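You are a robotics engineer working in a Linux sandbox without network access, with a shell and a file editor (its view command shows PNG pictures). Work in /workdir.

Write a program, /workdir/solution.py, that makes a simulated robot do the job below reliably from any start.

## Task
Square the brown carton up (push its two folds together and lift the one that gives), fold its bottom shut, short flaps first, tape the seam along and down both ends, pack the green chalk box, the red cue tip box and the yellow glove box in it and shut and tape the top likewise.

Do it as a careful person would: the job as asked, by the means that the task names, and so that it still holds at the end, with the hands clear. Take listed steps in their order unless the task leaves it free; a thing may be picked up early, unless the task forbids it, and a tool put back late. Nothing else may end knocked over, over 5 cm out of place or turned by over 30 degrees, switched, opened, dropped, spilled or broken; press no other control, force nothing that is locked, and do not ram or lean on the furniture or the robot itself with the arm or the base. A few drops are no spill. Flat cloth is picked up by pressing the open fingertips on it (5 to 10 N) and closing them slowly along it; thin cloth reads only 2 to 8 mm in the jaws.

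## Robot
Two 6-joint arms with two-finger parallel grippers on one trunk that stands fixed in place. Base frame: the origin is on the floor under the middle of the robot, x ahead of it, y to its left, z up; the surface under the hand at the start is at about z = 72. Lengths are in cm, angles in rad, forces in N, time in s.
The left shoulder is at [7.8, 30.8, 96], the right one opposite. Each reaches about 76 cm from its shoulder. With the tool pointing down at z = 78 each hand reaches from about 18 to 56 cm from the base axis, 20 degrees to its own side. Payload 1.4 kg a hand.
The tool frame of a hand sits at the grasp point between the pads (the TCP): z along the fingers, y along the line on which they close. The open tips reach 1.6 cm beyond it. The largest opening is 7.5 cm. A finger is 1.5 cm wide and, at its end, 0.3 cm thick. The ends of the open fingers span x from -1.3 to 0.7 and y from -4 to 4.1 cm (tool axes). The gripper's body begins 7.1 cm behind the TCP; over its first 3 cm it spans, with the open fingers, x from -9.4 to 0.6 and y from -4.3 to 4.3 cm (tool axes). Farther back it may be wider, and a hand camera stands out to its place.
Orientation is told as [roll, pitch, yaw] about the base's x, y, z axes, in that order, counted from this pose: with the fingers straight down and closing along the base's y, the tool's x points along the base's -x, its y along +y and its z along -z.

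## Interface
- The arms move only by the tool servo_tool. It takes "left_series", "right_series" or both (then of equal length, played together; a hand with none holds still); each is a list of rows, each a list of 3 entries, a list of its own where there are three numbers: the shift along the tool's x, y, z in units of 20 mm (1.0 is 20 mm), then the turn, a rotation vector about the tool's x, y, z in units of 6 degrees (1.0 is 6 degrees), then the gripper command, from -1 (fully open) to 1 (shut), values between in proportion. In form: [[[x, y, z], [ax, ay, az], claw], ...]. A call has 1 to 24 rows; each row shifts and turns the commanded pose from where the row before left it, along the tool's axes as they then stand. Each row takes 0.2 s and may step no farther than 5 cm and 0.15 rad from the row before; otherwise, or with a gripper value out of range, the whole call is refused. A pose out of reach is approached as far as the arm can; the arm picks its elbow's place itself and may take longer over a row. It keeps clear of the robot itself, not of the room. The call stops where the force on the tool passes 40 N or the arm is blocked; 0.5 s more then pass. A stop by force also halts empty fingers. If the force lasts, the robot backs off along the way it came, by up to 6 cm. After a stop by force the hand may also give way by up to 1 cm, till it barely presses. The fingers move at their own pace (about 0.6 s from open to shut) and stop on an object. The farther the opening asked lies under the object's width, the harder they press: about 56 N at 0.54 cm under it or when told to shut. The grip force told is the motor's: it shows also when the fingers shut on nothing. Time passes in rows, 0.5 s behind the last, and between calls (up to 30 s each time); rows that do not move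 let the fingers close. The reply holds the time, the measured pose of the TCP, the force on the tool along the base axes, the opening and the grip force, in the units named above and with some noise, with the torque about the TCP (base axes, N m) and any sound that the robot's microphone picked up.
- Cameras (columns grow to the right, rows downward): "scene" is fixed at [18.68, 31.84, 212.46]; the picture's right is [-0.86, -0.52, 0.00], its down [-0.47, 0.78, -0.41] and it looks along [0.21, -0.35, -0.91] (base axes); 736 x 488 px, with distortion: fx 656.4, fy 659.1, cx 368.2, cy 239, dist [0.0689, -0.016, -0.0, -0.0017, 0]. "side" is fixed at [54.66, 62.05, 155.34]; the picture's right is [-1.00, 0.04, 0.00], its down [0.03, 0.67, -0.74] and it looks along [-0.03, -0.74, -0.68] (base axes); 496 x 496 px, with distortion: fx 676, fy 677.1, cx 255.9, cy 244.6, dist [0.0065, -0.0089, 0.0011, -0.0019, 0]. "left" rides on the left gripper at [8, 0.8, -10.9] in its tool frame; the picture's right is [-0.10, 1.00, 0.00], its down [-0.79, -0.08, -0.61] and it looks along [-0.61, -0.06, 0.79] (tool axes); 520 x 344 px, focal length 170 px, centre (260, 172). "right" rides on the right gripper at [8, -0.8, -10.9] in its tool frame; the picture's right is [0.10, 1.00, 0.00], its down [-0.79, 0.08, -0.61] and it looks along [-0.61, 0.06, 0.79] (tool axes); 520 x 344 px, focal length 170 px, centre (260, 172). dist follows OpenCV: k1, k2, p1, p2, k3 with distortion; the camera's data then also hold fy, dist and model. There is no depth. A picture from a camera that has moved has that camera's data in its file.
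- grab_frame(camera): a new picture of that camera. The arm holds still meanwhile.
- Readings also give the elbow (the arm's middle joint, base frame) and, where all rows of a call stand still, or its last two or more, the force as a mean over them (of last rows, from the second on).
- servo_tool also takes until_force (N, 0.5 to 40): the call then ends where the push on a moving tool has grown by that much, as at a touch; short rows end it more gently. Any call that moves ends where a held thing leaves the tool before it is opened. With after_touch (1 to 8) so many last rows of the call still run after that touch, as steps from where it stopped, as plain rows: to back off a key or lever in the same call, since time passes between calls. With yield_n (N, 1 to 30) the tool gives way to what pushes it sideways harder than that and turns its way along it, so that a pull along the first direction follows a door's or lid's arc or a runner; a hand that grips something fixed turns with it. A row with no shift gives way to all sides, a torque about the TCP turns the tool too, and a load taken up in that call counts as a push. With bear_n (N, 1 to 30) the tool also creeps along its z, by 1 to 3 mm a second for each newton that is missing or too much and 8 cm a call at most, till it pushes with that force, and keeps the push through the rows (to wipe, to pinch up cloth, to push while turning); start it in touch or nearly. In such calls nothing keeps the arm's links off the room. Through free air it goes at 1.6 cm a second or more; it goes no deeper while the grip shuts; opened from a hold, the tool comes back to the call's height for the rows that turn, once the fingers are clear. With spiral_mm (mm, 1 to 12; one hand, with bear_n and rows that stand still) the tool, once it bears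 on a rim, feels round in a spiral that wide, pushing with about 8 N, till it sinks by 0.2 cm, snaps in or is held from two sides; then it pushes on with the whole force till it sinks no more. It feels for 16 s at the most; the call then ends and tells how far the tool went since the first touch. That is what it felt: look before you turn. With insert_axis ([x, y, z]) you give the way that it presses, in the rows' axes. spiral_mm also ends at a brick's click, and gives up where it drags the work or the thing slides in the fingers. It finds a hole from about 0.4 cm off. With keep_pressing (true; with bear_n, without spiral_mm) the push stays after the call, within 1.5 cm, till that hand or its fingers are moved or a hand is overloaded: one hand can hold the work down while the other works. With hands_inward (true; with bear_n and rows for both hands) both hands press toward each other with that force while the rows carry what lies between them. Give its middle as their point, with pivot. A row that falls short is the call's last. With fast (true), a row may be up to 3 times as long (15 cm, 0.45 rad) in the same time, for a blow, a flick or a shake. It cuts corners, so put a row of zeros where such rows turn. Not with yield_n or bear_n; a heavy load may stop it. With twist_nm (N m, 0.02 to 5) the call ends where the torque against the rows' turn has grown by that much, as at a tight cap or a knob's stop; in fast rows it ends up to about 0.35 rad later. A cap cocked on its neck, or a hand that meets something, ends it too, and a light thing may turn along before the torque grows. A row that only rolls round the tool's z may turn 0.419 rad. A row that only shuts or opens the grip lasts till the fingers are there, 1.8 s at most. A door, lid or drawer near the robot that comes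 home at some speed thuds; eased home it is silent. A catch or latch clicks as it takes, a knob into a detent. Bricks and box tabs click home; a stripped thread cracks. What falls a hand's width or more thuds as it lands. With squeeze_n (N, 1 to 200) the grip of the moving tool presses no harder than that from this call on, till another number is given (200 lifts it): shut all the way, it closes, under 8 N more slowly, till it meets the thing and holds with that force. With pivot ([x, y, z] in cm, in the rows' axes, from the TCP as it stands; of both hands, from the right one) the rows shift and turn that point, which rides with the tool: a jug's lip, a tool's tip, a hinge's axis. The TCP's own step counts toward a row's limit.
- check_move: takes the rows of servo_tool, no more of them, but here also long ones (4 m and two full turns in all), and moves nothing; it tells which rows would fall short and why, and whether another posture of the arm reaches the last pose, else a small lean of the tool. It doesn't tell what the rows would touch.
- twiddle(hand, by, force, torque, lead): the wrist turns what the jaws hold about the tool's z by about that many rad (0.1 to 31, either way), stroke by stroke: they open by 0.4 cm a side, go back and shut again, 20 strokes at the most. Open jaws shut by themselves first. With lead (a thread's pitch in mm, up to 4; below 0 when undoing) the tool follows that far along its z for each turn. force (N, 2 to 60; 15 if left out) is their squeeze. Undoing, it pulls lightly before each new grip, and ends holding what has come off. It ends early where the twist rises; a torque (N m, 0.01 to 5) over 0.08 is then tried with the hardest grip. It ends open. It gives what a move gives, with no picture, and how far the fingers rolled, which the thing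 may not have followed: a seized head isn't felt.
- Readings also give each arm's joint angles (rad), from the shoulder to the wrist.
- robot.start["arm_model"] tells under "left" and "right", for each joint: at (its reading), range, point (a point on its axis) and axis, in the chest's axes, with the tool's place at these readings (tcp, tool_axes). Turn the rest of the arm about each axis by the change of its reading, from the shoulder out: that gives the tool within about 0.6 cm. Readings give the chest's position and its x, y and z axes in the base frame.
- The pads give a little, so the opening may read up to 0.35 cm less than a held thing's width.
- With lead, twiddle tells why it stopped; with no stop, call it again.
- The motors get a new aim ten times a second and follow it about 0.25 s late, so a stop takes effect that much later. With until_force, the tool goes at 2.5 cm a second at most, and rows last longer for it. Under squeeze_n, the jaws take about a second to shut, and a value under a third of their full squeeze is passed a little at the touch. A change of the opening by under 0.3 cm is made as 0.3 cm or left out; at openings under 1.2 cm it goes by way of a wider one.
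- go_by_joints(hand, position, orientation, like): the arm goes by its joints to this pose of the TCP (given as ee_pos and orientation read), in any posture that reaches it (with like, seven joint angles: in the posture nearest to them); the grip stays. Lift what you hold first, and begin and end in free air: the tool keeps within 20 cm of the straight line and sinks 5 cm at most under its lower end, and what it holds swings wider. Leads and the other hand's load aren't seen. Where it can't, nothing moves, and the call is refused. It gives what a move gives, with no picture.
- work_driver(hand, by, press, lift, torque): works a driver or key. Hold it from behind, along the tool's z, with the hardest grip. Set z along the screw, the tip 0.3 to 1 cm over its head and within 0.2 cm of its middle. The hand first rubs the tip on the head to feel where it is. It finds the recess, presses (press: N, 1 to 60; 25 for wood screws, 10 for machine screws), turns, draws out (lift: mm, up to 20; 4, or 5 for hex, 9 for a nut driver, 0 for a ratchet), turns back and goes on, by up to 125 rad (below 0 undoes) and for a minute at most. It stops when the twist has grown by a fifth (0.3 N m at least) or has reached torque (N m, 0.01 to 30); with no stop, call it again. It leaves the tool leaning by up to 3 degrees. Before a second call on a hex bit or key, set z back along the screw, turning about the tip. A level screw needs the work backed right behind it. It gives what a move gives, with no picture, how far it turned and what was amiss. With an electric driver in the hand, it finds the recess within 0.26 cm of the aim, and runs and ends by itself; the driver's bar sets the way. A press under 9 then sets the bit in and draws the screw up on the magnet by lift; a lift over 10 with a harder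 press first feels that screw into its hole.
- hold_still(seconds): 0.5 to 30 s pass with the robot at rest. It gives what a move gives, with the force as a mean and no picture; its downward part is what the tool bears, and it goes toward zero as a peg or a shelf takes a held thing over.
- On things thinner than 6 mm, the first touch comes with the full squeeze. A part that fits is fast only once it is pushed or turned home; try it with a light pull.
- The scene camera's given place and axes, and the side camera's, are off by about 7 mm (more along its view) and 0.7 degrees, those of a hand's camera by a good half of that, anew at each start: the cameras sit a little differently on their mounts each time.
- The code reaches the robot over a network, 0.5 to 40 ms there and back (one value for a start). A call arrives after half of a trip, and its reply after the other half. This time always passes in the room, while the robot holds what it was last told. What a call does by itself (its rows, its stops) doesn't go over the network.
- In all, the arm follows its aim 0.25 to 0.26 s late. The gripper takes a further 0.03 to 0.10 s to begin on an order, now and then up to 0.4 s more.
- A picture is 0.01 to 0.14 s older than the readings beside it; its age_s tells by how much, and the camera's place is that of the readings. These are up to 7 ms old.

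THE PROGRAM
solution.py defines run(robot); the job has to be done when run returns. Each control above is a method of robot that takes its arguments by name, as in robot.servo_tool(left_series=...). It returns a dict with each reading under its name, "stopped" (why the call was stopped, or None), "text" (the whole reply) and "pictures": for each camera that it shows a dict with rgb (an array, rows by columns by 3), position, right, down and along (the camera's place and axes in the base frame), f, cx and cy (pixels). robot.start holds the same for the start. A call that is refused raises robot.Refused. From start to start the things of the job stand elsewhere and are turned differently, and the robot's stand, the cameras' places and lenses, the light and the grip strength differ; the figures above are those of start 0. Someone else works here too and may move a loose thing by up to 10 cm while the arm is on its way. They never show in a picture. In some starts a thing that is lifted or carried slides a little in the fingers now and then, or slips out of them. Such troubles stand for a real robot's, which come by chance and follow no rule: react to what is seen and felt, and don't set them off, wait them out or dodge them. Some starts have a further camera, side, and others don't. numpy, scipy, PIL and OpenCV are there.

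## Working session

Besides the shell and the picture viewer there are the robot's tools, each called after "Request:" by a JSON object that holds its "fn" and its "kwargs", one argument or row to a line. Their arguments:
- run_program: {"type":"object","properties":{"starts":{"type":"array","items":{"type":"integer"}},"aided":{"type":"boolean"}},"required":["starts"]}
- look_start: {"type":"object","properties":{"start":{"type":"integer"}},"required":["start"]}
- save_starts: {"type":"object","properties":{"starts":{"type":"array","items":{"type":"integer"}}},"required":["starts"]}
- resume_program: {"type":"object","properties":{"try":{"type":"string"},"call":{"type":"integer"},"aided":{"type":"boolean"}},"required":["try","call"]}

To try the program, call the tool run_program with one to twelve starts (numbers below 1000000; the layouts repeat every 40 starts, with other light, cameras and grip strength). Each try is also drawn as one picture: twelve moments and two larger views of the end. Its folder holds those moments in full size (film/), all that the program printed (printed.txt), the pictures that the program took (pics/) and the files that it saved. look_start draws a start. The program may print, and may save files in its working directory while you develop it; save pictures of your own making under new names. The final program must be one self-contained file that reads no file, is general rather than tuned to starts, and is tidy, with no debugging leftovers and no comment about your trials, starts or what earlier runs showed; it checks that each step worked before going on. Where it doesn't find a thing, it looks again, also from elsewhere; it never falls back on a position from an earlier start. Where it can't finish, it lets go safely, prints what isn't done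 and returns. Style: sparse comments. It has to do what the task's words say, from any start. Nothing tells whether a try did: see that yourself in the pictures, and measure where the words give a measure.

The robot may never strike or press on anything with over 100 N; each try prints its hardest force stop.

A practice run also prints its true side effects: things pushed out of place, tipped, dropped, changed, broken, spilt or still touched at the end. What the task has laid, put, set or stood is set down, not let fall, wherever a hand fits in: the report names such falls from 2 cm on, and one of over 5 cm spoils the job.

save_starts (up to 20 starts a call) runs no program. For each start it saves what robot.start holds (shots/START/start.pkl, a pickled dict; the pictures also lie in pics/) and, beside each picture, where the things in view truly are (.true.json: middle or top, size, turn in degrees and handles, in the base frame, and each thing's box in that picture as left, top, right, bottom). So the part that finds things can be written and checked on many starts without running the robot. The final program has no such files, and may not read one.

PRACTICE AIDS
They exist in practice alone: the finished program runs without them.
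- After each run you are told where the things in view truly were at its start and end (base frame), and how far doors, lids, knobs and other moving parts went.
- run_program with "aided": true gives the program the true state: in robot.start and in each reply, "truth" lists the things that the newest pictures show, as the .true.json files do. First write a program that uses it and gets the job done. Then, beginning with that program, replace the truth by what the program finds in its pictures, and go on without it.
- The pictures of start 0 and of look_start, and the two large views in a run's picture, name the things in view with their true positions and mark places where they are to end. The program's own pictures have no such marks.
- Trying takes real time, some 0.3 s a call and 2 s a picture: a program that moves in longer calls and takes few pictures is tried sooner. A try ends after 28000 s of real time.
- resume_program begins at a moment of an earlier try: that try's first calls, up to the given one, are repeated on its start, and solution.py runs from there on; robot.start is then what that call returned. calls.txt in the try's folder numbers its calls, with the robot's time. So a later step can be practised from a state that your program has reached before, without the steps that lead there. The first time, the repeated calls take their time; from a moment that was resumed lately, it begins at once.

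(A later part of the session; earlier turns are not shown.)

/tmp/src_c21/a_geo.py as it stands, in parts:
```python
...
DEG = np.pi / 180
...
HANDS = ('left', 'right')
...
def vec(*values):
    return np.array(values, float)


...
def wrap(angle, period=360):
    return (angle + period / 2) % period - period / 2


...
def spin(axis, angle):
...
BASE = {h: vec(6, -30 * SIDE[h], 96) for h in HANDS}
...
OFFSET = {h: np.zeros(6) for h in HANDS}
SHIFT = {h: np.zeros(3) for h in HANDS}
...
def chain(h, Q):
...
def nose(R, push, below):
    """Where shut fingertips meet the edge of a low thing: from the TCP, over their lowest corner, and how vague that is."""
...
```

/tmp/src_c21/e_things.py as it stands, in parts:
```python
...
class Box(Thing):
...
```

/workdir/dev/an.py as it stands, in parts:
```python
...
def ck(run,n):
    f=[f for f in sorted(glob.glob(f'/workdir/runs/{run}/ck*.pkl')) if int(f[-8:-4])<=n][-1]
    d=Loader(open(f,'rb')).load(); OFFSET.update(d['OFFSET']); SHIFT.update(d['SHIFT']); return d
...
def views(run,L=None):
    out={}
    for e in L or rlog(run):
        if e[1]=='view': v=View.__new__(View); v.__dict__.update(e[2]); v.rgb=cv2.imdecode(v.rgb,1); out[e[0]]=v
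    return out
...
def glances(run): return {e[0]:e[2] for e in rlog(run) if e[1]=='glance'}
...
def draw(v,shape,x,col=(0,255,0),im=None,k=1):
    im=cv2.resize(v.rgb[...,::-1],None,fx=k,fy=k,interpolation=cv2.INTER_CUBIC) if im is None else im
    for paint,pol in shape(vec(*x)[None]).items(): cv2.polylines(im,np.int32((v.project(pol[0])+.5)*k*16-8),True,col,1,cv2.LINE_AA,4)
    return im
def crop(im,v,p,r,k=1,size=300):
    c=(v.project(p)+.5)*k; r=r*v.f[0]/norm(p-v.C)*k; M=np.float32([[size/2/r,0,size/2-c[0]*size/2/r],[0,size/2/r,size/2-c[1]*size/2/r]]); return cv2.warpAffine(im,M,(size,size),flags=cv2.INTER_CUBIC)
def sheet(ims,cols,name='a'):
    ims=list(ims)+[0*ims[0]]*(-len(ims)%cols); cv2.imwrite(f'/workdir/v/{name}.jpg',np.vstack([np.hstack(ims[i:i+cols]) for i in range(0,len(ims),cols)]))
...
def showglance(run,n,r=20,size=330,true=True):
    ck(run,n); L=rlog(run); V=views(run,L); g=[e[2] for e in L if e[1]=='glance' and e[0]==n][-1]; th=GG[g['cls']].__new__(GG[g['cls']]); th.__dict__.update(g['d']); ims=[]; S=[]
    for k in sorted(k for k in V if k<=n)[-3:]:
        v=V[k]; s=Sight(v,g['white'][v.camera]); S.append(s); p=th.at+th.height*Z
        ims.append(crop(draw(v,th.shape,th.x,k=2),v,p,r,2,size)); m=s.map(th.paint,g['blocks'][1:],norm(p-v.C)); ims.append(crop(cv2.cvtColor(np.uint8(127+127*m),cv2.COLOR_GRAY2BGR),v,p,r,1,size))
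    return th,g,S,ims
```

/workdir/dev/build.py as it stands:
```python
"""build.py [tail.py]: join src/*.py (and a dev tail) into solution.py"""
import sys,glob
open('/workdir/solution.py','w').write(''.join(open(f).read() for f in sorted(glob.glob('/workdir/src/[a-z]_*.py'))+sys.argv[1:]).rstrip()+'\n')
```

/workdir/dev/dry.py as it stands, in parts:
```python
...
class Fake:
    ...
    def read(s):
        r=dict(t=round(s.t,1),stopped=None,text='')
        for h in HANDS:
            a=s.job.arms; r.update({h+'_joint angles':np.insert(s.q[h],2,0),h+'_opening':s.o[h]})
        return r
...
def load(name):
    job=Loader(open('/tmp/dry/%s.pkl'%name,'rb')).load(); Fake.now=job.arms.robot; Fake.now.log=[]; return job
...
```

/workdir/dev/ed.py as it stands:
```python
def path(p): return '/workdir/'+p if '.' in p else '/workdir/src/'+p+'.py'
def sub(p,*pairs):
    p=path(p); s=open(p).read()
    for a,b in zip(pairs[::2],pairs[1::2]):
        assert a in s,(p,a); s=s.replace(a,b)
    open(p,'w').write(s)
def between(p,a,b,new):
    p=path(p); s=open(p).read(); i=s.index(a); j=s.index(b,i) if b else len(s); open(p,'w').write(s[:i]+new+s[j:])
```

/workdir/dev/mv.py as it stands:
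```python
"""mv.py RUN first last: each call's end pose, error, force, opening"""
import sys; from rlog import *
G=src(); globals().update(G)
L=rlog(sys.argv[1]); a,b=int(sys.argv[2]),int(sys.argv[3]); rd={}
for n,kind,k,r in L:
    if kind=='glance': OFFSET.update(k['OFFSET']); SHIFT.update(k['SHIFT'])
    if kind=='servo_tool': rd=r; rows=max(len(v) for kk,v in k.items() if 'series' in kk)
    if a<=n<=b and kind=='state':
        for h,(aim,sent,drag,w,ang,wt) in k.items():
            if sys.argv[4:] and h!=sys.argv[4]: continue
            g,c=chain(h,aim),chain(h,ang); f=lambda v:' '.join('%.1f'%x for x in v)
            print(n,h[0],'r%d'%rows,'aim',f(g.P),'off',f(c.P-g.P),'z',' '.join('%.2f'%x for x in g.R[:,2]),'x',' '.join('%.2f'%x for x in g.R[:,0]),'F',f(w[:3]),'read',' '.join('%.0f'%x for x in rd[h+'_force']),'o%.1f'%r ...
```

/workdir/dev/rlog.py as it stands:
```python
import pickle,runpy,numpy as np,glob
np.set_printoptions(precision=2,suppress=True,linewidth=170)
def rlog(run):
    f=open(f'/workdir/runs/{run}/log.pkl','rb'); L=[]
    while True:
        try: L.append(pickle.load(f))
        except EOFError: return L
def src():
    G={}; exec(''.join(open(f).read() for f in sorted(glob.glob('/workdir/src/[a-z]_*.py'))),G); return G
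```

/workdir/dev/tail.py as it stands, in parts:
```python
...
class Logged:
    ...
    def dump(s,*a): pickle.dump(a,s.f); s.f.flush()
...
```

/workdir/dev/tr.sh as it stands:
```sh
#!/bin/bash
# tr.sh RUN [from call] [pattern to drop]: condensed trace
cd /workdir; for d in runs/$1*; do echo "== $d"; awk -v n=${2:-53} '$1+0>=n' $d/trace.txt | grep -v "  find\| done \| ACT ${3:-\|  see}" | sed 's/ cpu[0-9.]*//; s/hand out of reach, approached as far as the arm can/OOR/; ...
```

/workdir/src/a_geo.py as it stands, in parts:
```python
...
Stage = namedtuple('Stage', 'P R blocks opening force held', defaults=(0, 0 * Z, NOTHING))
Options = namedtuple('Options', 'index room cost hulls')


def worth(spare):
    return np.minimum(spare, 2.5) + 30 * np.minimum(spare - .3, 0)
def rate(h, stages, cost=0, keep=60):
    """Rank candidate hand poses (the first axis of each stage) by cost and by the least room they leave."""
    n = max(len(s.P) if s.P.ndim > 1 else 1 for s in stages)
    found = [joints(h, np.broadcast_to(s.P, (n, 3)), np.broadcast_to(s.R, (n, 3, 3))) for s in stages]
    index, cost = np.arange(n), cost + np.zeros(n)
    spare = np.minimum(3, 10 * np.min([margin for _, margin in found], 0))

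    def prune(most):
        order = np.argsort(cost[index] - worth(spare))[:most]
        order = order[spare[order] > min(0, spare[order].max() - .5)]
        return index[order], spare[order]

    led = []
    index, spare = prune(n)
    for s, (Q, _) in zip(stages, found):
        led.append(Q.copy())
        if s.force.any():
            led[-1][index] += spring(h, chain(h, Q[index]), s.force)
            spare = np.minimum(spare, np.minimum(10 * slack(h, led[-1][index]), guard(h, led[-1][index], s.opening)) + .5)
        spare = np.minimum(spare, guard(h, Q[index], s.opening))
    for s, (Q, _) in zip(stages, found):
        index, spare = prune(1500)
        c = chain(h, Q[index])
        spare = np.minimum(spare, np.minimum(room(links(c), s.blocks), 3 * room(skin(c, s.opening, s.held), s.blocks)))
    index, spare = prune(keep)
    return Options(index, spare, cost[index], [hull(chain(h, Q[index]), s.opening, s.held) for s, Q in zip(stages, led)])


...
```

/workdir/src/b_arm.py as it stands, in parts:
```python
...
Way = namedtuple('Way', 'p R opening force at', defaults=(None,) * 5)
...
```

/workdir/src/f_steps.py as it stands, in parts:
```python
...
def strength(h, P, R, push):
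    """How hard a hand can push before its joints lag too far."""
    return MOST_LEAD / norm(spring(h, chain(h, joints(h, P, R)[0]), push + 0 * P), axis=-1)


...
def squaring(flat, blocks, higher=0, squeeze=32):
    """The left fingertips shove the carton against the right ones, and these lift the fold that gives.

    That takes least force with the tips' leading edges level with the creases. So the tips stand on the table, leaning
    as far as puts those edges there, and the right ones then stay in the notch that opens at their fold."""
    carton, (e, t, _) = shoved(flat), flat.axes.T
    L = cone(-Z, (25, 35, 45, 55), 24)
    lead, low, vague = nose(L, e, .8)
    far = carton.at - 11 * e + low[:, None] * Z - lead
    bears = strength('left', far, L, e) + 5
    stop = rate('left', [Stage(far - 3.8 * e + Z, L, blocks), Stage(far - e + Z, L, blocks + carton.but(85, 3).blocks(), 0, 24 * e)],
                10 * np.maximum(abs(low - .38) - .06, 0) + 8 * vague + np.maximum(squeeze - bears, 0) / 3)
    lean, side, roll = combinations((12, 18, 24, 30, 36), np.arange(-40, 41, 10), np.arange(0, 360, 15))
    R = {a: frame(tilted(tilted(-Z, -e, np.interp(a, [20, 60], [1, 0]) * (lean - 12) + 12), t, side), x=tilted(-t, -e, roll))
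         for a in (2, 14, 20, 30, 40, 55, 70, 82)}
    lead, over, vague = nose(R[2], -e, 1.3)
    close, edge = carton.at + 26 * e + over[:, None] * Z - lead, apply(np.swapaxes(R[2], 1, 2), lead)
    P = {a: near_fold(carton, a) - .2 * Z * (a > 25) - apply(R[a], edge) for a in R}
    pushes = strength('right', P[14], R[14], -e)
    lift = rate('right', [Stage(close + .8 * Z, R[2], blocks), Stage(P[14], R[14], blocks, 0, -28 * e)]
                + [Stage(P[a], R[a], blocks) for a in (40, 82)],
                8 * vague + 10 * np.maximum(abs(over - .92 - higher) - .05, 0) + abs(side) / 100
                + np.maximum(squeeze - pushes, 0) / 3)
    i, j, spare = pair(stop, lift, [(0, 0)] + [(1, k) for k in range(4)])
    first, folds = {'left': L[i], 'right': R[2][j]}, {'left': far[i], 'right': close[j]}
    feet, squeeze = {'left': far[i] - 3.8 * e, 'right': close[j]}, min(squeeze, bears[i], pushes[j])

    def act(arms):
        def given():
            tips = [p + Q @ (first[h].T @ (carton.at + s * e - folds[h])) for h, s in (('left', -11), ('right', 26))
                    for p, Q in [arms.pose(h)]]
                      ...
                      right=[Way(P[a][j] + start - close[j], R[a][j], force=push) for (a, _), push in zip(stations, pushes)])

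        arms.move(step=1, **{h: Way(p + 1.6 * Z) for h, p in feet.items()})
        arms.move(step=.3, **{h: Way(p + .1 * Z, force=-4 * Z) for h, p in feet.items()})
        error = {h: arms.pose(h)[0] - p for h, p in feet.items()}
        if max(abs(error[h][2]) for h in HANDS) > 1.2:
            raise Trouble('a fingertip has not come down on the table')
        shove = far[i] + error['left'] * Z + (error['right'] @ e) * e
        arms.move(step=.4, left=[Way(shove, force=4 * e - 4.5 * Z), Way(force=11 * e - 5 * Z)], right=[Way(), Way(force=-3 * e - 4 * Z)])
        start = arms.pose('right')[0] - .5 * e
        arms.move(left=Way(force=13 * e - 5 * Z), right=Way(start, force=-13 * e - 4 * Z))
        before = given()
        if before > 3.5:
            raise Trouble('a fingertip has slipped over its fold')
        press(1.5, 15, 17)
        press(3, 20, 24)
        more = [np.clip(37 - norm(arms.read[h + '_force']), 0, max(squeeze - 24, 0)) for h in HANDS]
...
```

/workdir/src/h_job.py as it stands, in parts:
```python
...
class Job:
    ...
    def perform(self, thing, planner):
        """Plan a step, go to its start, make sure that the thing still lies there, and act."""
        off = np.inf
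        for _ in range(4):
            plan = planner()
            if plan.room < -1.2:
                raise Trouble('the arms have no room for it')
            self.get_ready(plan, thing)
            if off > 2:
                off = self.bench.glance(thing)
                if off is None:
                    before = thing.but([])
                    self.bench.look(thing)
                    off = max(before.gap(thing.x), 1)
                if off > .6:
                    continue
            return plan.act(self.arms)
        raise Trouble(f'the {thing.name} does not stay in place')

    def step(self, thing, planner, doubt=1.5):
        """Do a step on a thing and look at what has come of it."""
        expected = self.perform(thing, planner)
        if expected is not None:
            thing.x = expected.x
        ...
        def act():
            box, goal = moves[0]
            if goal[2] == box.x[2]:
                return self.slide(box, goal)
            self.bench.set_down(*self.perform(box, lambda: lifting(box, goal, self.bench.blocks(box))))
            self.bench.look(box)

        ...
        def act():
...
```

```bash
cd /workdir; cat > dev/sq6.py <<'E'
from an import *
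rows=[]
for run in sys.argv[1:]:
    L=rlog(run); tr=open(f'/workdir/runs/{run}/trace.txt').read().split('\n'); G_={e[0]:e[2] for e in L if e[1]=='glance'}
    for k,l in enumerate(tr):
        if 'ACT squaring' not in l: continue
        a=int(l.split()[0]); e_=next(m for m in tr[k+1:] if 'done' in m or 'TROUBLE' in m); b=int(e_.split()[0]); g=G_[max(n for n in G_ if n<=a)]
        OFFSET.update(g['OFFSET']); SHIFT.update(g['SHIFT'])
        f=g['T']['brown carton']; A=spin(2,f['yaw']*DEG); e=A[:,0]; Ta=G_[min(n for n in G_ if n>b)]['T']; after=180-Ta['brown carton back wall']['now']
        S=[(x[0],x[2]) for x in L if x[1]=='state' and a<x[0]<=b]; d=dict(run=run[9:],a=a,after=after,n=b-a,why=e_[11:60],moved=norm(vec(*Ta['brown carton']['centre'])-f['centre']),start=180-g['T']['brown carton back wall']['now'])
        for h,s in zip(HANDS,(1,-1)):
            c=chain(h,S[1][1][h][4]); lead,low,vague=nose(c.R,s*e,.8 if s>0 else 1.3); R=A.T@c.R
            d[h]=dict(r=norm((c.P-BASE[h])[:2]),low=low,vague=vague,ze=s*R[0,2],zt=R[1,2],dx=-R[2,0],dy=-R[2,1],ex=s*R[0,0],ey=s*R[0,1],st=strength(h,c.P,c.R,s*e))
        rows.append(d)
pickle.dump(rows,open('/tmp/sq6.pkl','wb'))
E
dev/py dev/sq6.py $(ls runs | grep '^105_\|^103_\|^094_'); cat > /tmp/s7.py <<'E'
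from an import *
R=pickle.load(open('/tmp/sq6.pkl','rb')); R=[d for d in R if d['n']>3]
R.sort(key=lambda d:d['left']['dx']-d['left']['dy'])
for d in R:
    l,r=d['left'],d['right']
    print('%3s %s %2.0f>%2.0f mv%2.0f L r%d dx%.2f dy%.2f e%+.2f,%+.2f low%.2f st%2.0f | R r%d ov%.2f st%2.0f %s'%(d['run'],'OK' if d['after']>28 else '  ',d['start'],d['after'],d['moved'],l['r'],l['dx'],l['dy'],l['ex'],l['ey'],l['low'],l['st'],r['r'],r['low'],r['st'],'' if 'done' in d['why'] else d['why'][8:24].replace('the ','')))
E
dev/py /tmp/s7.py
```

```text
 89 OK  3>33 mv 1 L r49 dx0.05 dy0.70 e+0.42,-0.66 low0.43 st32 | R r17 ov0.91 st35 
 68     2> 2 mv 4 L r49 dx0.06 dy0.70 e+0.46,-0.65 low0.43 st32 | R r14 ov0.83 st31  stopped in row 
 91    10>11 mv 1 L r53 dx0.06 dy0.68 e+0.42,-0.68 low0.42 st33 | R r19 ov0.85 st31  folds do no
 98 OK  2>37 mv 2 L r54 dx0.10 dy0.68 e+0.63,-0.61 low0.42 st30 | R r25 ov1.04 st31 
 82     2>11 mv 1 L r50 dx0.12 dy0.69 e+0.53,-0.66 low0.42 st30 | R r29 ov0.85 st38  folds do no
100 OK  2>36 mv 2 L r51 dx0.12 dy0.68 e+0.56,-0.65 low0.42 st32 | R r23 ov0.91 st39 
 82     2> 7 mv 6 L r48 dx0.13 dy0.68 e+0.44,-0.69 low0.42 st31 | R r31 ov0.93 st40  stopped in row 
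 82     2>17 mv 4 L r51 dx0.14 dy0.68 e+0.50,-0.67 low0.42 st30 | R r31 ov0.84 st38  folds do no
 68     2> 2 mv 7 L r49 dx0.22 dy0.66 e+0.20,-0.75 low0.40 st31 | R r18 ov0.79 st35  stopped in row 
 68     2> 6 mv 2 L r48 dx0.24 dy0.66 e+0.29,-0.75 low0.40 st30 | R r14 ov0.87 st29 
 89     8> 9 mv 1 L r50 dx0.25 dy0.66 e+0.28,-0.75 low0.40 st30 | R r17 ov0.92 st34  folds do no
 93     2> 5 mv 6 L r50 dx0.28 dy0.62 e+0.43,-0.76 low0.39 st29 | R r22 ov0.95 st39  stopped in row 
 91     2> 8 mv 1 L r56 dx0.38 dy0.72 e+0.43,-0.70 low0.44 st31 | R r17 ov0.96 st29  folds do no
 91     8>10 mv 1 L r55 dx0.38 dy0.71 e+0.37,-0.70 low0.43 st32 | R r18 ov0.97 st30  folds do no
 47     2> 4 mv 5 L r53 dx0.39 dy0.71 e+0.43,-0.70 low0.44 st30 | R r13 ov0.82 st30  stopped in row 
 68     3>10 mv 3 L r44 dx0.39 dy0.71 e+0.30,-0.69 low0.43 st32 | R r15 ov0.81 st34 
 81 OK  2>36 mv 2 L r57 dx0.39 dy0.70 e+0.16,-0.69 low0.42 st35 | R r31 ov0.70 st31 
 89     9> 9 mv 1 L r47 dx0.11 dy0.39 e+0.36,-0.87 low0.29 st28 | R r17 ov0.81 st35  folds do no
 89     2> 8 mv 1 L r51 dx0.43 dy0.70 e+0.42,-0.72 low0.42 st29 | R r15 ov0.97 st31  folds do no
 98     2> 2 mv 1 L r55 dx0.43 dy0.69 e+0.50,-0.72 low0.42 st29 | R r26 ov0.77 st32  folds do no
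 50     2> 2 mv 2 L r57 dx0.43 dy0.68 e+0.19,-0.71 low0.41 st36 | R r41 ov0.82 st33  stopped in row 
 63 OK  2>35 mv 1 L r61 dx0.44 dy0.69 e+0.52,-0.72 low0.43 st29 | R r28 ov0.69 st32 
 50 OK  2>34 mv 0 L r59 dx0.44 dy0.68 e+0.34,-0.73 low0.42 st33 | R r36 ov0.78 st32 
 96     2> 6 mv 6 L r61 dx0.35 dy0.60 e+0.45,-0.78 low0.38 st30 | R r39 ov0.92 st37  stopped in row 
 96     2>21 mv13 L r62 dx0.36 dy0.59 e+0.50,-0.78 low0.38 st29 | R r38 ov0.92 st36  folds do no
 96     2>13 mv 5 L r60 dx0.36 dy0.59 e+0.45,-0.79 low0.38 st30 | R r39 ov0.89 st36  stopped in row 
 96     2> 6 mv 6 L r62 dx0.37 dy0.59 e+0.46,-0.79 low0.38 st30 | R r39 ov0.92 st37  stopped in row 
 50     2> 2 mv 0 L r57 dx0.46 dy0.66 e+0.45,-0.75 low0.41 st32 | R r40 ov0.67 st33  stopped in row 
 80     2> 5 mv 0 L r50 dx0.38 dy0.59 e-0.00,-0.77 low0.36 st31 | R r19 ov0.98 st29  folds do no
 50     2> 2 mv10 L r57 dx0.46 dy0.66 e+0.46,-0.75 low0.41 st31 | R r38 ov0.95 st34  stopped in row 
 45     2> 2 mv 5 L r48 dx0.38 dy0.58 e-0.03,-0.77 low0.35 st30 | R r19 ov0.53 st32  a fingertip has
 50     2> 2 mv 2 L r58 dx0.46 dy0.66 e+0.49,-0.75 low0.41 st31 | R r38 ov0.95 st34  stopped in row 
 82     7> 2 mv15 L r51 dx0.42 dy0.55 e+0.10,-0.82 low0.34 st28 | R r35 ov0.94 st36  folds do no
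 68     2> 2 mv16 L r53 dx0.43 dy0.54 e+0.43,-0.83 low0.36 st26 | R r15 ov0.77 st31  folds do no
 94 OK  2>36 mv 2 L r46 dx0.43 dy0.53 e+0.23,-0.85 low0.34 st28 | R r18 ov0.84 st36 
 45 OK  2>37 mv 0 L r47 dx0.44 dy0.53 e+0.19,-0.84 low0.33 st29 | R r21 ov0.87 st37 
 46 OK  2>35 mv 1 L r59 dx0.44 dy0.54 e+0.32,-0.84 low0.35 st28 | R r22 ov0.80 st34 
 95 OK  2>34 mv 2 L r51 dx0.44 dy0.53 e+0.27,-0.85 low0.34 st28 | R r20 ov0.80 st32 
 91 OK  3>35 mv 2 L r57 dx0.44 dy0.52 e+0.42,-0.84 low0.36 st26 | R r19 ov0.85 st32 
 93 OK  2>37 mv 6 L r49 dx0.46 dy0.54 e+0.07,-0.82 low0.33 st30 | R r26 ov0.85 st41 
 47 OK  2>37 mv 0 L r55 dx0.45 dy0.53 e+0.05,-0.82 low0.33 st31 | R r32 ov0.95 st36 
 93     5> 2 mv15 L r46 dx0.35 dy0.42 e+0.29,-0.90 low0.31 st27 | R r26 ov0.97 st41  folds do no
 96     2>12 mv 5 L r59 dx0.35 dy0.42 e+0.21,-0.90 low0.30 st28 | R r37 ov0.81 st35  stopped in row 
 80 OK  3>55 mv 5 L r61 dx0.45 dy0.53 e+0.31,-0.85 low0.34 st28 | R r26 ov0.70 st34  stopped in row 
 68     3>11 mv 2 L r48 dx0.56 dy0.58 e-0.10,-0.66 low0.35 st32 | R r16 ov0.80 st33  folds do no
 80     5>10 mv 1 L r50 dx0.57 dy0.58 e+0.05,-0.73 low0.35 st33 | R r20 ov0.99 st30  folds do no
 45     2> 2 mv14 L r48 dx0.49 dy0.48 e+0.41,-0.86 low0.36 st27 | R r22 ov0.87 st37  folds do no
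 92 OK  2>35 mv 2 L r63 dx0.50 dy0.48 e+0.34,-0.88 low0.33 st28 | R r35 ov0.90 st35 
 90 OK  2>38 mv 2 L r60 dx0.60 dy0.56 e+0.33,-0.82 low0.35 st28 | R r26 ov0.97 st31 
 41 OK  2>31 mv 1 L r63 dx0.59 dy0.55 e+0.19,-0.80 low0.34 st31 | R r35 ov0.85 st35 
 68     3> 8 mv 2 L r47 dx0.61 dy0.53 e+0.37,-0.85 low0.35 st28 | R r24 ov0.56 st39  stopped in row 
 68     3> 3 mv 0 L r47 dx0.61 dy0.52 e+0.37,-0.85 low0.34 st29 | R r24 ov0.57 st39  stopped in row 
101 OK  2>35 mv 2 L r58 dx0.44 dy0.32 e+0.16,-0.95 low0.29 st27 | R r28 ov0.93 st37 
 83 OK  2>35 mv 2 L r56 dx0.45 dy0.32 e+0.22,-0.95 low0.32 st27 | R r21 ov0.81 st30 
 84 OK  2>38 mv 2 L r60 dx0.56 dy0.42 e+0.09,-0.89 low0.27 st27 | R r25 ov0.95 st34 
 99 OK  2>38 mv 2 L r55 dx0.56 dy0.40 e+0.10,-0.90 low0.27 st27 | R r19 ov0.84 st32 
 57 OK  2>35 mv 1 L r54 dx0.57 dy0.40 e-0.04,-0.86 low0.25 st28 | R r26 ov0.78 st34 
 88 OK  2>37 mv 2 L r58 dx0.60 dy0.33 e+0.21,-0.94 low0.31 st27 | R r26 ov0.92 st40 
```

```bash
cd /workdir; dev/py dev/mv.py 105_start95 136 139 | cut -c1-200; dev/tr.sh 105_start95 136 | head -5 | cut -c1-260;  dev/py dev/mv.py 105_start96 244 247 | cut -c1-200; dev/tr.sh 105_start96 244 | head -4 | cut -c1-260; dev/py dev/mv.py 105_start95 215 219 | cut -c1-200
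```

```text
137 l r3 aim 47.1 5.7 75.2 off -0.0 0.0 -0.0 z 0.38 -0.60 -0.71 x -0.85 0.07 -0.52 F 0.0 0.0 0.0 read -4 2 3 o0.0
137 r r3 aim 27.2 -32.3 75.5 off -0.1 -0.0 -0.1 z -0.11 0.50 -0.86 x -0.52 0.71 0.48 F 0.0 0.0 0.0 read -1 -0 3 o0.0
138 l r5 aim 47.1 5.7 73.7 off -0.5 0.5 -0.5 z 0.38 -0.60 -0.71 x -0.85 0.07 -0.52 F 0.0 0.0 -4.0 read -6 4 9 o0.0
138 r r5 aim 27.2 -32.3 74.0 off 0.2 -0.4 -0.1 z -0.11 0.50 -0.86 x -0.52 0.71 0.48 F 0.0 0.0 -4.0 read -4 -0 10 o0.0
139 l r16 aim 46.0 4.8 73.5 off 0.0 0.0 0.0 z 0.39 -0.58 -0.72 x -0.87 0.04 -0.50 F 0.0 0.0 0.0 read -2 1 0 o0.0
139 r r16 aim 27.2 -32.3 74.0 off 0.1 -0.4 0.0 z -0.11 0.50 -0.86 x -0.52 0.71 0.48 F 0.0 0.0 -4.0 read 1 -0 1 o0.0
== runs/105_start95
 139 284 ! [('stopped', 'stopped in row 10 (left hand): the force on the tool passed its limit at 40 N (the readings are from after the stop)')]
 139 284 TROUBLE stopped in row 10 (left hand): the force on the tool passed its limit at 40 N (the readings are from after the stop)
 152 301 plan squaring left right room0.7
 157 308 plan squaring left right room0.7
245 l r3 aim 59.6 -1.6 75.2 off 0.0 0.0 -0.0 z 0.38 -0.60 -0.71 x -0.85 0.07 -0.52 F 0.0 0.0 0.0 read -9 5 2 o0.0
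245 r r3 aim 40.5 -40.5 75.4 off 0.0 0.1 -0.1 z 0.27 0.52 -0.81 x -0.22 0.85 0.48 F 0.0 0.0 0.0 read -5 3 4 o0.0
246 l r5 aim 59.6 -1.6 73.7 off -0.2 0.3 -0.4 z 0.38 -0.60 -0.71 x -0.85 0.07 -0.52 F 0.0 0.0 -4.0 read -6 4 7 o0.0
246 r r5 aim 40.5 -40.5 73.9 off -0.2 -0.2 -0.4 z 0.27 0.52 -0.81 x -0.22 0.85 0.48 F 0.0 0.0 -4.0 read -6 4 8 o0.0
247 l r16 aim 58.1 -4.7 73.7 off 0.0 0.0 0.0 z 0.38 -0.60 -0.71 x -0.86 0.05 -0.51 F 0.0 0.0 0.0 read -2 1 2 o0.0
247 r r16 aim 40.5 -40.5 73.9 off -0.1 -0.2 -0.2 z 0.27 0.52 -0.81 x -0.22 0.85 0.48 F 1.1 2.1 -4.0 read -0 0 0 o0.0
== runs/105_start96
 247 488 ! [('stopped', 'stopped in row 15 (left hand): the force on the tool passed its limit at 40 N (the readings are from after the stop)')]
 247 488 TROUBLE stopped in row 15 (left hand): the force on the tool passed its limit at 40 N (the readings are from after the stop)
 260 505 plan squaring left right room1.0
216 l r3 aim 50.1 3.6 75.2 off 0.3 -0.0 0.1 z 0.14 -0.69 -0.71 x -0.83 0.30 -0.46 F 0.0 0.0 0.0 read -4 2 3 o0.0
216 r r3 aim 25.6 -31.8 75.4 off -0.4 0.2 -0.1 z 0.00 0.58 -0.81 x -0.70 0.58 0.41 F 0.0 0.0 0.0 read -2 3 3 o0.0
217 l r5 aim 50.1 3.6 73.7 off -0.3 0.4 -0.5 z 0.14 -0.69 -0.71 x -0.83 0.30 -0.46 F 0.0 0.0 -4.0 read -7 3 8 o0.0
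217 r r5 aim 25.6 -31.8 73.9 off 0.3 -0.2 -0.1 z 0.00 0.58 -0.81 x -0.70 0.58 0.41 F 0.0 0.0 -4.0 read -2 2 9 o0.0
218 l r15 aim 47.8 0.5 73.2 off -0.7 -0.0 0.1 z 0.14 -0.69 -0.71 x -0.83 0.30 -0.46 F -6.5 -8.9 -5.0 read 8 8 3 o0.0
218 r r15 aim 25.6 -31.8 73.9 off 0.3 -0.2 -0.1 z 0.00 0.58 -0.81 x -0.70 0.58 0.41 F 1.8 2.4 -4.0 read -2 -0 8 o0.0
219 l r7 aim 47.8 0.5 73.2 off -0.7 -0.2 0.2 z 0.14 -0.69 -0.71 x -0.83 0.30 -0.46 F -7.7 -10.5 -5.0 read 11 9 3 o0.0
219 r r7 aim 26.2 -31.6 73.8 off -0.1 -0.2 0.1 z 0.00 0.58 -0.81 x -0.70 0.58 0.41 F 7.7 10.5 -4.0 read -13 -11 9 o0.0
```

```bash
cd /workdir; cat > /tmp/e3.py <<'E'
from ed import *
sub('a_geo',"""Options = namedtuple('Options', 'index room cost hulls')
""","""Options = namedtuple('Options', 'index room cost hulls')
# Orientations in which a hand has failed; the next plan prefers others.
SHUNNED = {h: [] for h in HANDS}
""","""    index, cost = np.arange(n), cost + np.zeros(n)
""","""    index, cost = np.arange(n), cost + sum((np.exp(((stages[0].R * R).sum((-1, -2)) - 3) / .06) for R in SHUNNED[h]), np.zeros(n))
""")
sub('h_job',"""            return plan.act(self.arms)
""","""            try:
                return plan.act(self.arms)
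            except Trouble:
                for h, way in plan.ready.items():
                    SHUNNED[h].append(way.R)
                raise
""")
sub('f_steps',"10 * np.maximum(abs(low - .38) - .06, 0) + 8 * vague + np.maximum(squeeze - bears, 0) / 3)",
"20 * np.maximum(abs(low - .29) - .04, 0) + 8 * vague + np.maximum(squeeze - bears, 0) / 3)",
"""                + np.maximum(squeeze - pushes, 0) / 3)""","""                + np.maximum(squeeze - pushes, 0) / 3 + np.maximum(norm((close - BASE['right'])[:, :2], axis=1) - 33, 0) / 2)""",
"left=[Way(shove, force=4 * e - 4.5 * Z), Way(force=11 * e - 5 * Z)], right=[Way(), Way(force=-3 * e - 4 * Z)])",
"left=[Way(force=-2.5 * Z), Way(shove, force=4 * e - 2.5 * Z), Way(force=11 * e - 4.5 * Z)],\n                  right=[Way(), Way(), Way(force=-3 * e - 4 * Z)])",
"That takes least force with the tips' leading edges level with the creases.","That takes least force with the tips' leading edges just under the creases.")
E
dev/py /tmp/e3.py; python3 dev/build.py; grep -n "STEP 8" runs/105_start99/trace.txt; dev/tr.sh 105_start99 $(grep "STEP 8" runs/105_start99/trace.txt | awk '{print $1}') '\|XX' | head -48 | cut -c1-170
```

```text
142: 482   940 STEP 8 packing the yellow box
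== runs/105_start99
 482 940 STEP 8 packing the yellow box
 488 949 see yellow box off0.3 [61.5 -0.3 37.9] err [-0.1 -0.2 0.9] z1.7 tilt0 f0.73/2.9
 488 949 plan shifting right room2.9
 493 958 see carton off0.8 [35.4 -11.0 164.2 1.6 0.0 0.0 0.0 -0.0] err [-0.6 -0.2 -0.8 -0.6 1.5 0.0 -0.2 -1.1] z5.2 tilt90 f0.66/1.7
 493 958 plan shifting right room2.9
 505 978 see carton off2.2 [30.4 -3.7 161.4 2.0 0.0 0.0 0.0 -0.0] err [-0.4 -0.4 0.4 -0.4 1.2 0.0 -0.2 -1.1] z5.2 tilt90 f0.87/3.0
 505 978 plan sliding right room0.1
 509 985 see yellow box off0.2 [61.5 -0.2 36.4] err [-0.1 -0.1 -0.6] z1.7 tilt0 f0.80/2.5
 519 1002 see yellow box off2.2 [51.4 -12.1 39.1] err [-0.2 -0.3 1.1] z1.7 tilt0 f0.76/2.4
 519 1002 plan picking right room0.5
 524 1007 see yellow box off0.1 [51.3 -12.2 39.1] err [-0.3 -0.4 1.1] z1.7 tilt0 f0.74/1.6
 530 1022 TROUBLE the yellow box has not gone in
 545 1043 see yellow box off1.5 [52.3 -11.2 39.6] err [-0.3 -0.3 0.6] z1.7 tilt0 f0.78/3.0
 545 1043 plan picking right room0.5
 550 1047 see yellow box off0.1 [52.3 -11.2 40.3] err [-0.3 -0.3 1.3] z1.7 tilt0 f0.74/1.7
 556 1063 TROUBLE the yellow box has not gone in
 573 1085 see yellow box off0.4 [52.4 -10.8 40.4] err [-0.2 -0.3 1.4] z1.7 tilt0 f0.77/3.1
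 573 1085 plan picking right room0.5
 577 1088 see yellow box off2.2 [50.7 -12.0 39.4] err [-1.9 -1.5 0.4] z1.7 tilt0 f0.55/1.7
 577 1088 plan picking right room0.5
 581 1090 see yellow box off2.3 [52.5 -10.6 39.7] err [-0.1 -0.1 0.7] z1.7 tilt0 f0.46/2.1
 581 1090 plan picking right room0.3
 585 1093 see yellow box off1.3 [51.4 -11.3 39.2] err [-1.2 -0.8 0.2] z1.7 tilt0 f0.61/1.7
 585 1093 plan picking right room0.5
 594 1114 STEP 9 folding its top shut
 594 1114 plan shifting right room3.0
 598 1121 see carton None [30.4 -3.7 161.4 2.0 0.0 0.0 0.0 -0.0] err [-0.6 -0.3 27.4 -0.3 0.5 -0.1 1.3 -1.3] z5.2 tilt90 f0.40/1.7
 603 1130 see carton off6.8 [30.7 -3.7 134.2 1.9 -0.0 0.0 -0.0 -0.0] err [-0.3 -0.4 0.2 -0.4 0.5 -0.1 1.3 -1.3] z5.2 tilt90 f0.74/3.0 f0.74/3.0
 603 1130 plan shifting left room3.0
 609 1143 see carton off0.5 [30.7 -3.3 133.6 3.3 0.0 0.0 0.0 -0.1] err [-0.3 0.0 -0.4 1.0 0.5 -0.1 1.3 -1.4] z5.2 tilt90 f0.60/2.6
 621 1165 see carton off1.7 [40.7 -0.0 138.3 2.0 0.0 0.0 0.0 -0.1] err [-0.2 -0.4 0.3 -0.8 -0.1 -0.1 1.3 -1.4] z5.2 tilt90 f0.77/3.0
 621 1165 plan folding_shorts left right room2.7
 627 1175 see carton off0.1 [40.8 -0.0 138.1 2.4 0.0 0.0 0.0 -0.1] err [-0.2 -0.4 0.1 -0.4 -0.1 -0.1 1.3 -1.4] z5.2 tilt90 f0.84/2.1
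 648 1205 ! [('stopped', 'stopped in row 2 (left hand): the held thing left the tool')]
 661 1229 see carton off1.0 [41.2 0.3 136.0 2.6 92.0 92.0 0.0 -0.1] err [-0.4 -0.3 0.0 -0.3 13.6 30.5 1.3 -0.5] z5.2 tilt90 f0.78/2.8
 661 1229 plan folding_long left right room2.6
 667 1242 see carton off0.1 [41.2 0.4 135.9 2.8 92.0 92.0 0.0 -0.1] err [-0.4 -0.2 -0.1 -0.1 13.6 30.5 1.3 -0.5] z5.2 tilt90 f0.95/1.1
 675 1250 TROUBLE a flap does not go down
 687 1270 see carton off1.7 [41.7 0.6 140.5 1.3 75.0 75.0 -3.1 -0.1] err [-0.3 -0.4 -0.5 -0.1 -3.2 13.6 -4.5 -0.5] z5.2 tilt90 f0.81/2.8
 687 1270 plan spreading left right room2.9
 692 1279 see carton off0.3 [41.7 0.5 141.3 1.3 75.0 75.0 -3.1 -0.1] err [-0.3 -0.5 0.3 -0.1 -3.2 13.6 -4.5 -0.5] z5.2 tilt90 f0.66/1.2
 703 1296 see carton off0.1 [41.7 0.6 141.0 1.4 75.0 75.0 -3.1 -0.1] err [-0.3 -0.3 -1.0 0.7 -3.2 13.6 -1.7 1.3] z5.2 tilt90 f0.80/2.8
 703 1296 plan folding_shorts left right room2.2
 708 1304 see carton off0.3 [41.6 0.7 141.9 -1.1 75.0 75.0 -3.0 -0.1] err [-0.4 -0.2 -0.1 -1.8 -3.2 13.6 -1.6 1.3] z5.2 tilt90 f0.82/1.9
 734 1344 see carton off1.1 [42.3 -0.0 141.1 1.1 92.0 92.0 -3.0 -0.1] err [-0.3 -0.3 0.1 -0.3 13.7 5.1 -1.6 1.0] z5.2 tilt90 f0.84/2.8
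 734 1344 plan folding_long left right room2.4
 740 1356 see carton off0.1 [42.2 0.0 141.1 1.5 92.0 92.0 -3.0 -0.1] err [-0.4 -0.3 0.1 0.2 13.7 5.1 -1.6 1.0] z5.2 tilt90 f0.96/1.1
```

```bash
cd /workdir; dev/py dev/mv.py 105_start99 525 533 right | cut -c1-170; dev/py dev/mv.py 105_start99 586 594 right | cut -c1-170; cat > /tmp/p1.py <<'E'
from an import *
run='105_start99'; G_=glances(run)
for n in (524,545,573,585,598):
    T=G_[n]['T']; f,b=T['brown carton'],T['brown carton back wall']; m=(vec(*f['centre'])+b['centre'])/2; A=spin(2,f['yaw']*DEG)
    print(n,m,f['yaw'],*['%s %s y%d t%d (%d)'%(k[0],(vec(*T[k]['centre'])-m*[1,1,0]-72*Z)@A,wrap(T[k]['yaw']-f['yaw'],180),T[k]['tilt'],T[k]['call']) for k in ('green chalk box','red cue tip box','yellow glove box')])
th,g,S,ims=showglance(run,577,12,260); th,g,S,ims2=showglance(run,598,16,260); sheet(ims+ims2,6)
E
dev/py /tmp/p1.py
```

```text
525 r r5 aim 48.6 -14.3 75.2 off -0.2 0.2 -0.3 z 0.00 0.00 -1.00 x -0.78 -0.63 -0.00 F 0.0 0.0 0.0 read 1 -0 2 o7.5
526 r r7 aim 48.6 -14.3 75.2 off -0.3 0.0 -0.8 z 0.00 0.00 -1.00 x -0.78 -0.63 -0.00 F 0.0 0.0 0.0 read 2 -0 2 o5.5
527 r r5 aim 48.6 -14.3 81.2 off 0.0 0.1 0.3 z 0.00 0.00 -1.00 x -0.78 -0.63 -0.00 F 0.0 0.0 0.0 read 0 -0 -4 o5.5
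528 r r16 aim 29.2 -7.3 94.7 off 0.2 0.1 0.2 z 0.00 0.00 -1.00 x -0.32 -0.95 -0.00 F 0.0 0.0 0.0 read 6 6 2 o5.5
529 r r12 aim 29.2 -7.3 82.5 off 1.4 1.4 1.1 z 0.00 0.00 -1.00 x -0.32 -0.95 -0.00 F 0.0 0.0 0.0 read -0 -0 8 o5.5
530 r r5 aim 29.2 -7.3 79.5 off 3.1 2.9 2.6 z 0.00 0.00 -1.00 x -0.32 -0.95 -0.00 F 0.0 0.0 0.0 read -0 2 13 o5.5
532 r r4 aim 32.4 -4.4 82.0 off 0.2 0.2 0.3 z 0.14 0.10 -0.99 x -0.29 -0.95 -0.14 F 0.0 0.0 0.0 read -1 -2 -2 o5.5
586 r r4 aim 48.7 -13.6 80.2 off -0.2 -0.1 -0.2 z 0.00 0.00 -1.00 x -0.78 -0.63 -0.00 F 0.0 0.0 0.0 read 8 3 -1 o7.5
587 r r5 aim 48.7 -13.6 75.2 off -0.1 -0.1 -0.1 z 0.00 0.00 -1.00 x -0.78 -0.63 -0.00 F 0.0 0.0 0.0 read -0 -1 2 o7.5
588 r r7 aim 48.7 -13.6 75.2 off -0.1 0.0 -0.5 z 0.00 0.00 -1.00 x -0.78 -0.63 -0.00 F 0.0 0.0 0.0 read 2 0 3 o5.5
589 r r5 aim 48.7 -13.6 81.2 off 0.1 -0.0 0.3 z 0.00 0.00 -1.00 x -0.78 -0.63 -0.00 F 0.0 0.0 0.0 read 0 -1 -4 o5.5
590 r r16 aim 29.2 -7.3 94.7 off 0.2 0.0 0.3 z -0.00 -0.00 -1.00 x -0.32 -0.95 0.00 F 0.0 0.0 0.0 read 6 5 1 o5.5
591 r r12 aim 29.2 -7.3 82.5 off -0.1 -0.2 0.2 z 0.00 0.00 -1.00 x -0.32 -0.95 -0.00 F 0.0 0.0 0.0 read -0 -1 2 o5.5
592 r r5 aim 29.2 -7.3 79.5 off -0.2 -0.3 0.8 z 0.00 0.00 -1.00 x -0.32 -0.95 -0.00 F 0.0 0.0 0.0 read -1 -1 8 o5.5
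593 r r4 aim 29.2 -7.3 79.5 off 0.2 0.1 -0.1 z 0.00 0.00 -1.00 x -0.32 -0.95 -0.00 F 0.0 0.0 0.0 read 0 1 2 o6.4
594 r r15 aim 29.2 -7.3 94.7 off 0.3 -0.0 0.0 z -0.00 -0.00 -1.00 x -0.32 -0.95 0.00 F 0.0 0.0 0.0 read -0 -0 -3 o6.4
524 [29.2 -6.5 77.2] 142.0 g [-2.62 -3.31  2.1 ] y4 t3 (524) r [-2.96  3.14  2.2 ] y1 t4 (524) y [-20.91  -9.61   1.7 ] y76 t0 (524)
545 [29.25 -6.4  77.2 ] 141.0 g [-2.6  -3.39  2.1 ] y5 t3 (545) r [-2.98  3.12  2.2 ] y2 t4 (545) y [-20.98 -11.2    1.7 ] y78 t0 (545)
573 [29.3 -6.3 77.2] 141.0 g [-2.62 -3.28  2.1 ] y5 t3 (573) r [-2.94  3.15  2.2 ] y2 t4 (573) y [-20.75 -11.4    1.7 ] y78 t0 (573)
585 [29.3 -6.3 77.2] 141.0 g [-2.62 -3.28  2.1 ] y5 t3 (585) r [-2.94  3.15  2.2 ] y2 t4 (585) y [-20.75 -11.4    1.7 ] y78 t0 (585)
598 [31.   -3.35 77.2 ] 134.0 g [-2.59 -3.33  2.1 ] y4 t3 (598) r [-2.92  3.1   2.2 ] y2 t4 (598) y [ 1.75 -1.14  5.  ] y-48 t4 (598)
```

View /workdir/v/a.jpg

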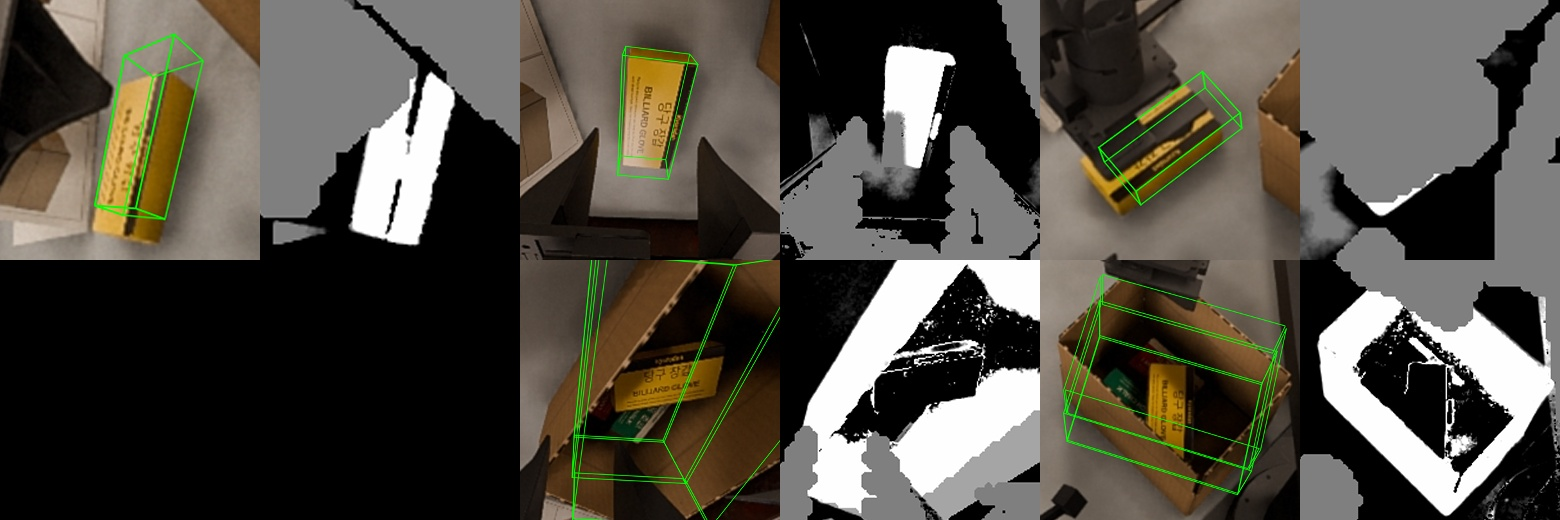

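```bash
cd /workdir; cat > /tmp/p2.py <<'E'
from an import *
run='105_start99'; ims=[]; ck(run,577); L=rlog(run); V=views(run,L); C={e[0]:e for e in L if e[1] not in('view','glance','state')}
for n in (550,577,581):
    g=[e[2] for e in L if e[1]=='glance' and e[0]==n][-1]; b=Box('yellow'); t=g['T']['yellow glove box']; x=vec(*t['centre'][:2],t['yaw']); b.x=x
    for k in (n-2,n-1,n):
        v=V[k]; im=draw(v,b.shape,x,k=2); im=draw(v,b.shape,g['d']['x'],(255,0,255),im,2); ims.append(crop(im,v,b.at+3*Z,12,2,260))
    v=V[n-1]; ch=chain('right',v.arms['right'][0]+OFFSET['right']); print(n,(v.C-ch.P)@ch.R,v.arms['right'][0],ch.P,C[n-1][3].keys() if n==550 else '')
sheet(ims,3)
E
dev/py /tmp/p2.py | cut -c1-300; dev/py dev/mv.py 105_start99 574 583 right | cut -c1-170
```

```text
550 [  8.18  -1.15 -11.11] [ 0.37  1.25  0.54  1.38  1.52 -0.33] [ 50.08 -13.17  80.76] dict_keys(['stopped', 'taken'])
577 [  8.09  -1.17 -11.19] [ 0.38  1.31  0.45  1.44  1.52 -0.33] [ 49.73 -13.03  80.13] 
581 [  8.27  -1.08 -10.99] [ 0.37  1.1   0.88  1.22  1.53 -0.32] [ 47.53 -14.44  79.69] 
574 r r10 aim 49.8 -13.0 80.2 off -0.0 0.0 -0.1 z 0.00 0.00 -1.00 x -0.76 -0.65 -0.00 F 0.0 0.0 0.0 read -4 -2 1 o7.5
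578 r r5 aim 48.0 -14.2 80.2 off -0.4 -0.3 -0.5 z 0.00 0.00 -1.00 x -0.77 -0.63 -0.00 F 0.0 0.0 0.0 read 4 2 -2 o7.5
582 r r5 aim 49.8 -12.9 80.2 off 0.3 0.3 0.4 z 0.00 0.00 -1.00 x -0.77 -0.64 -0.00 F 0.0 0.0 0.0 read 5 1 2 o7.5
```

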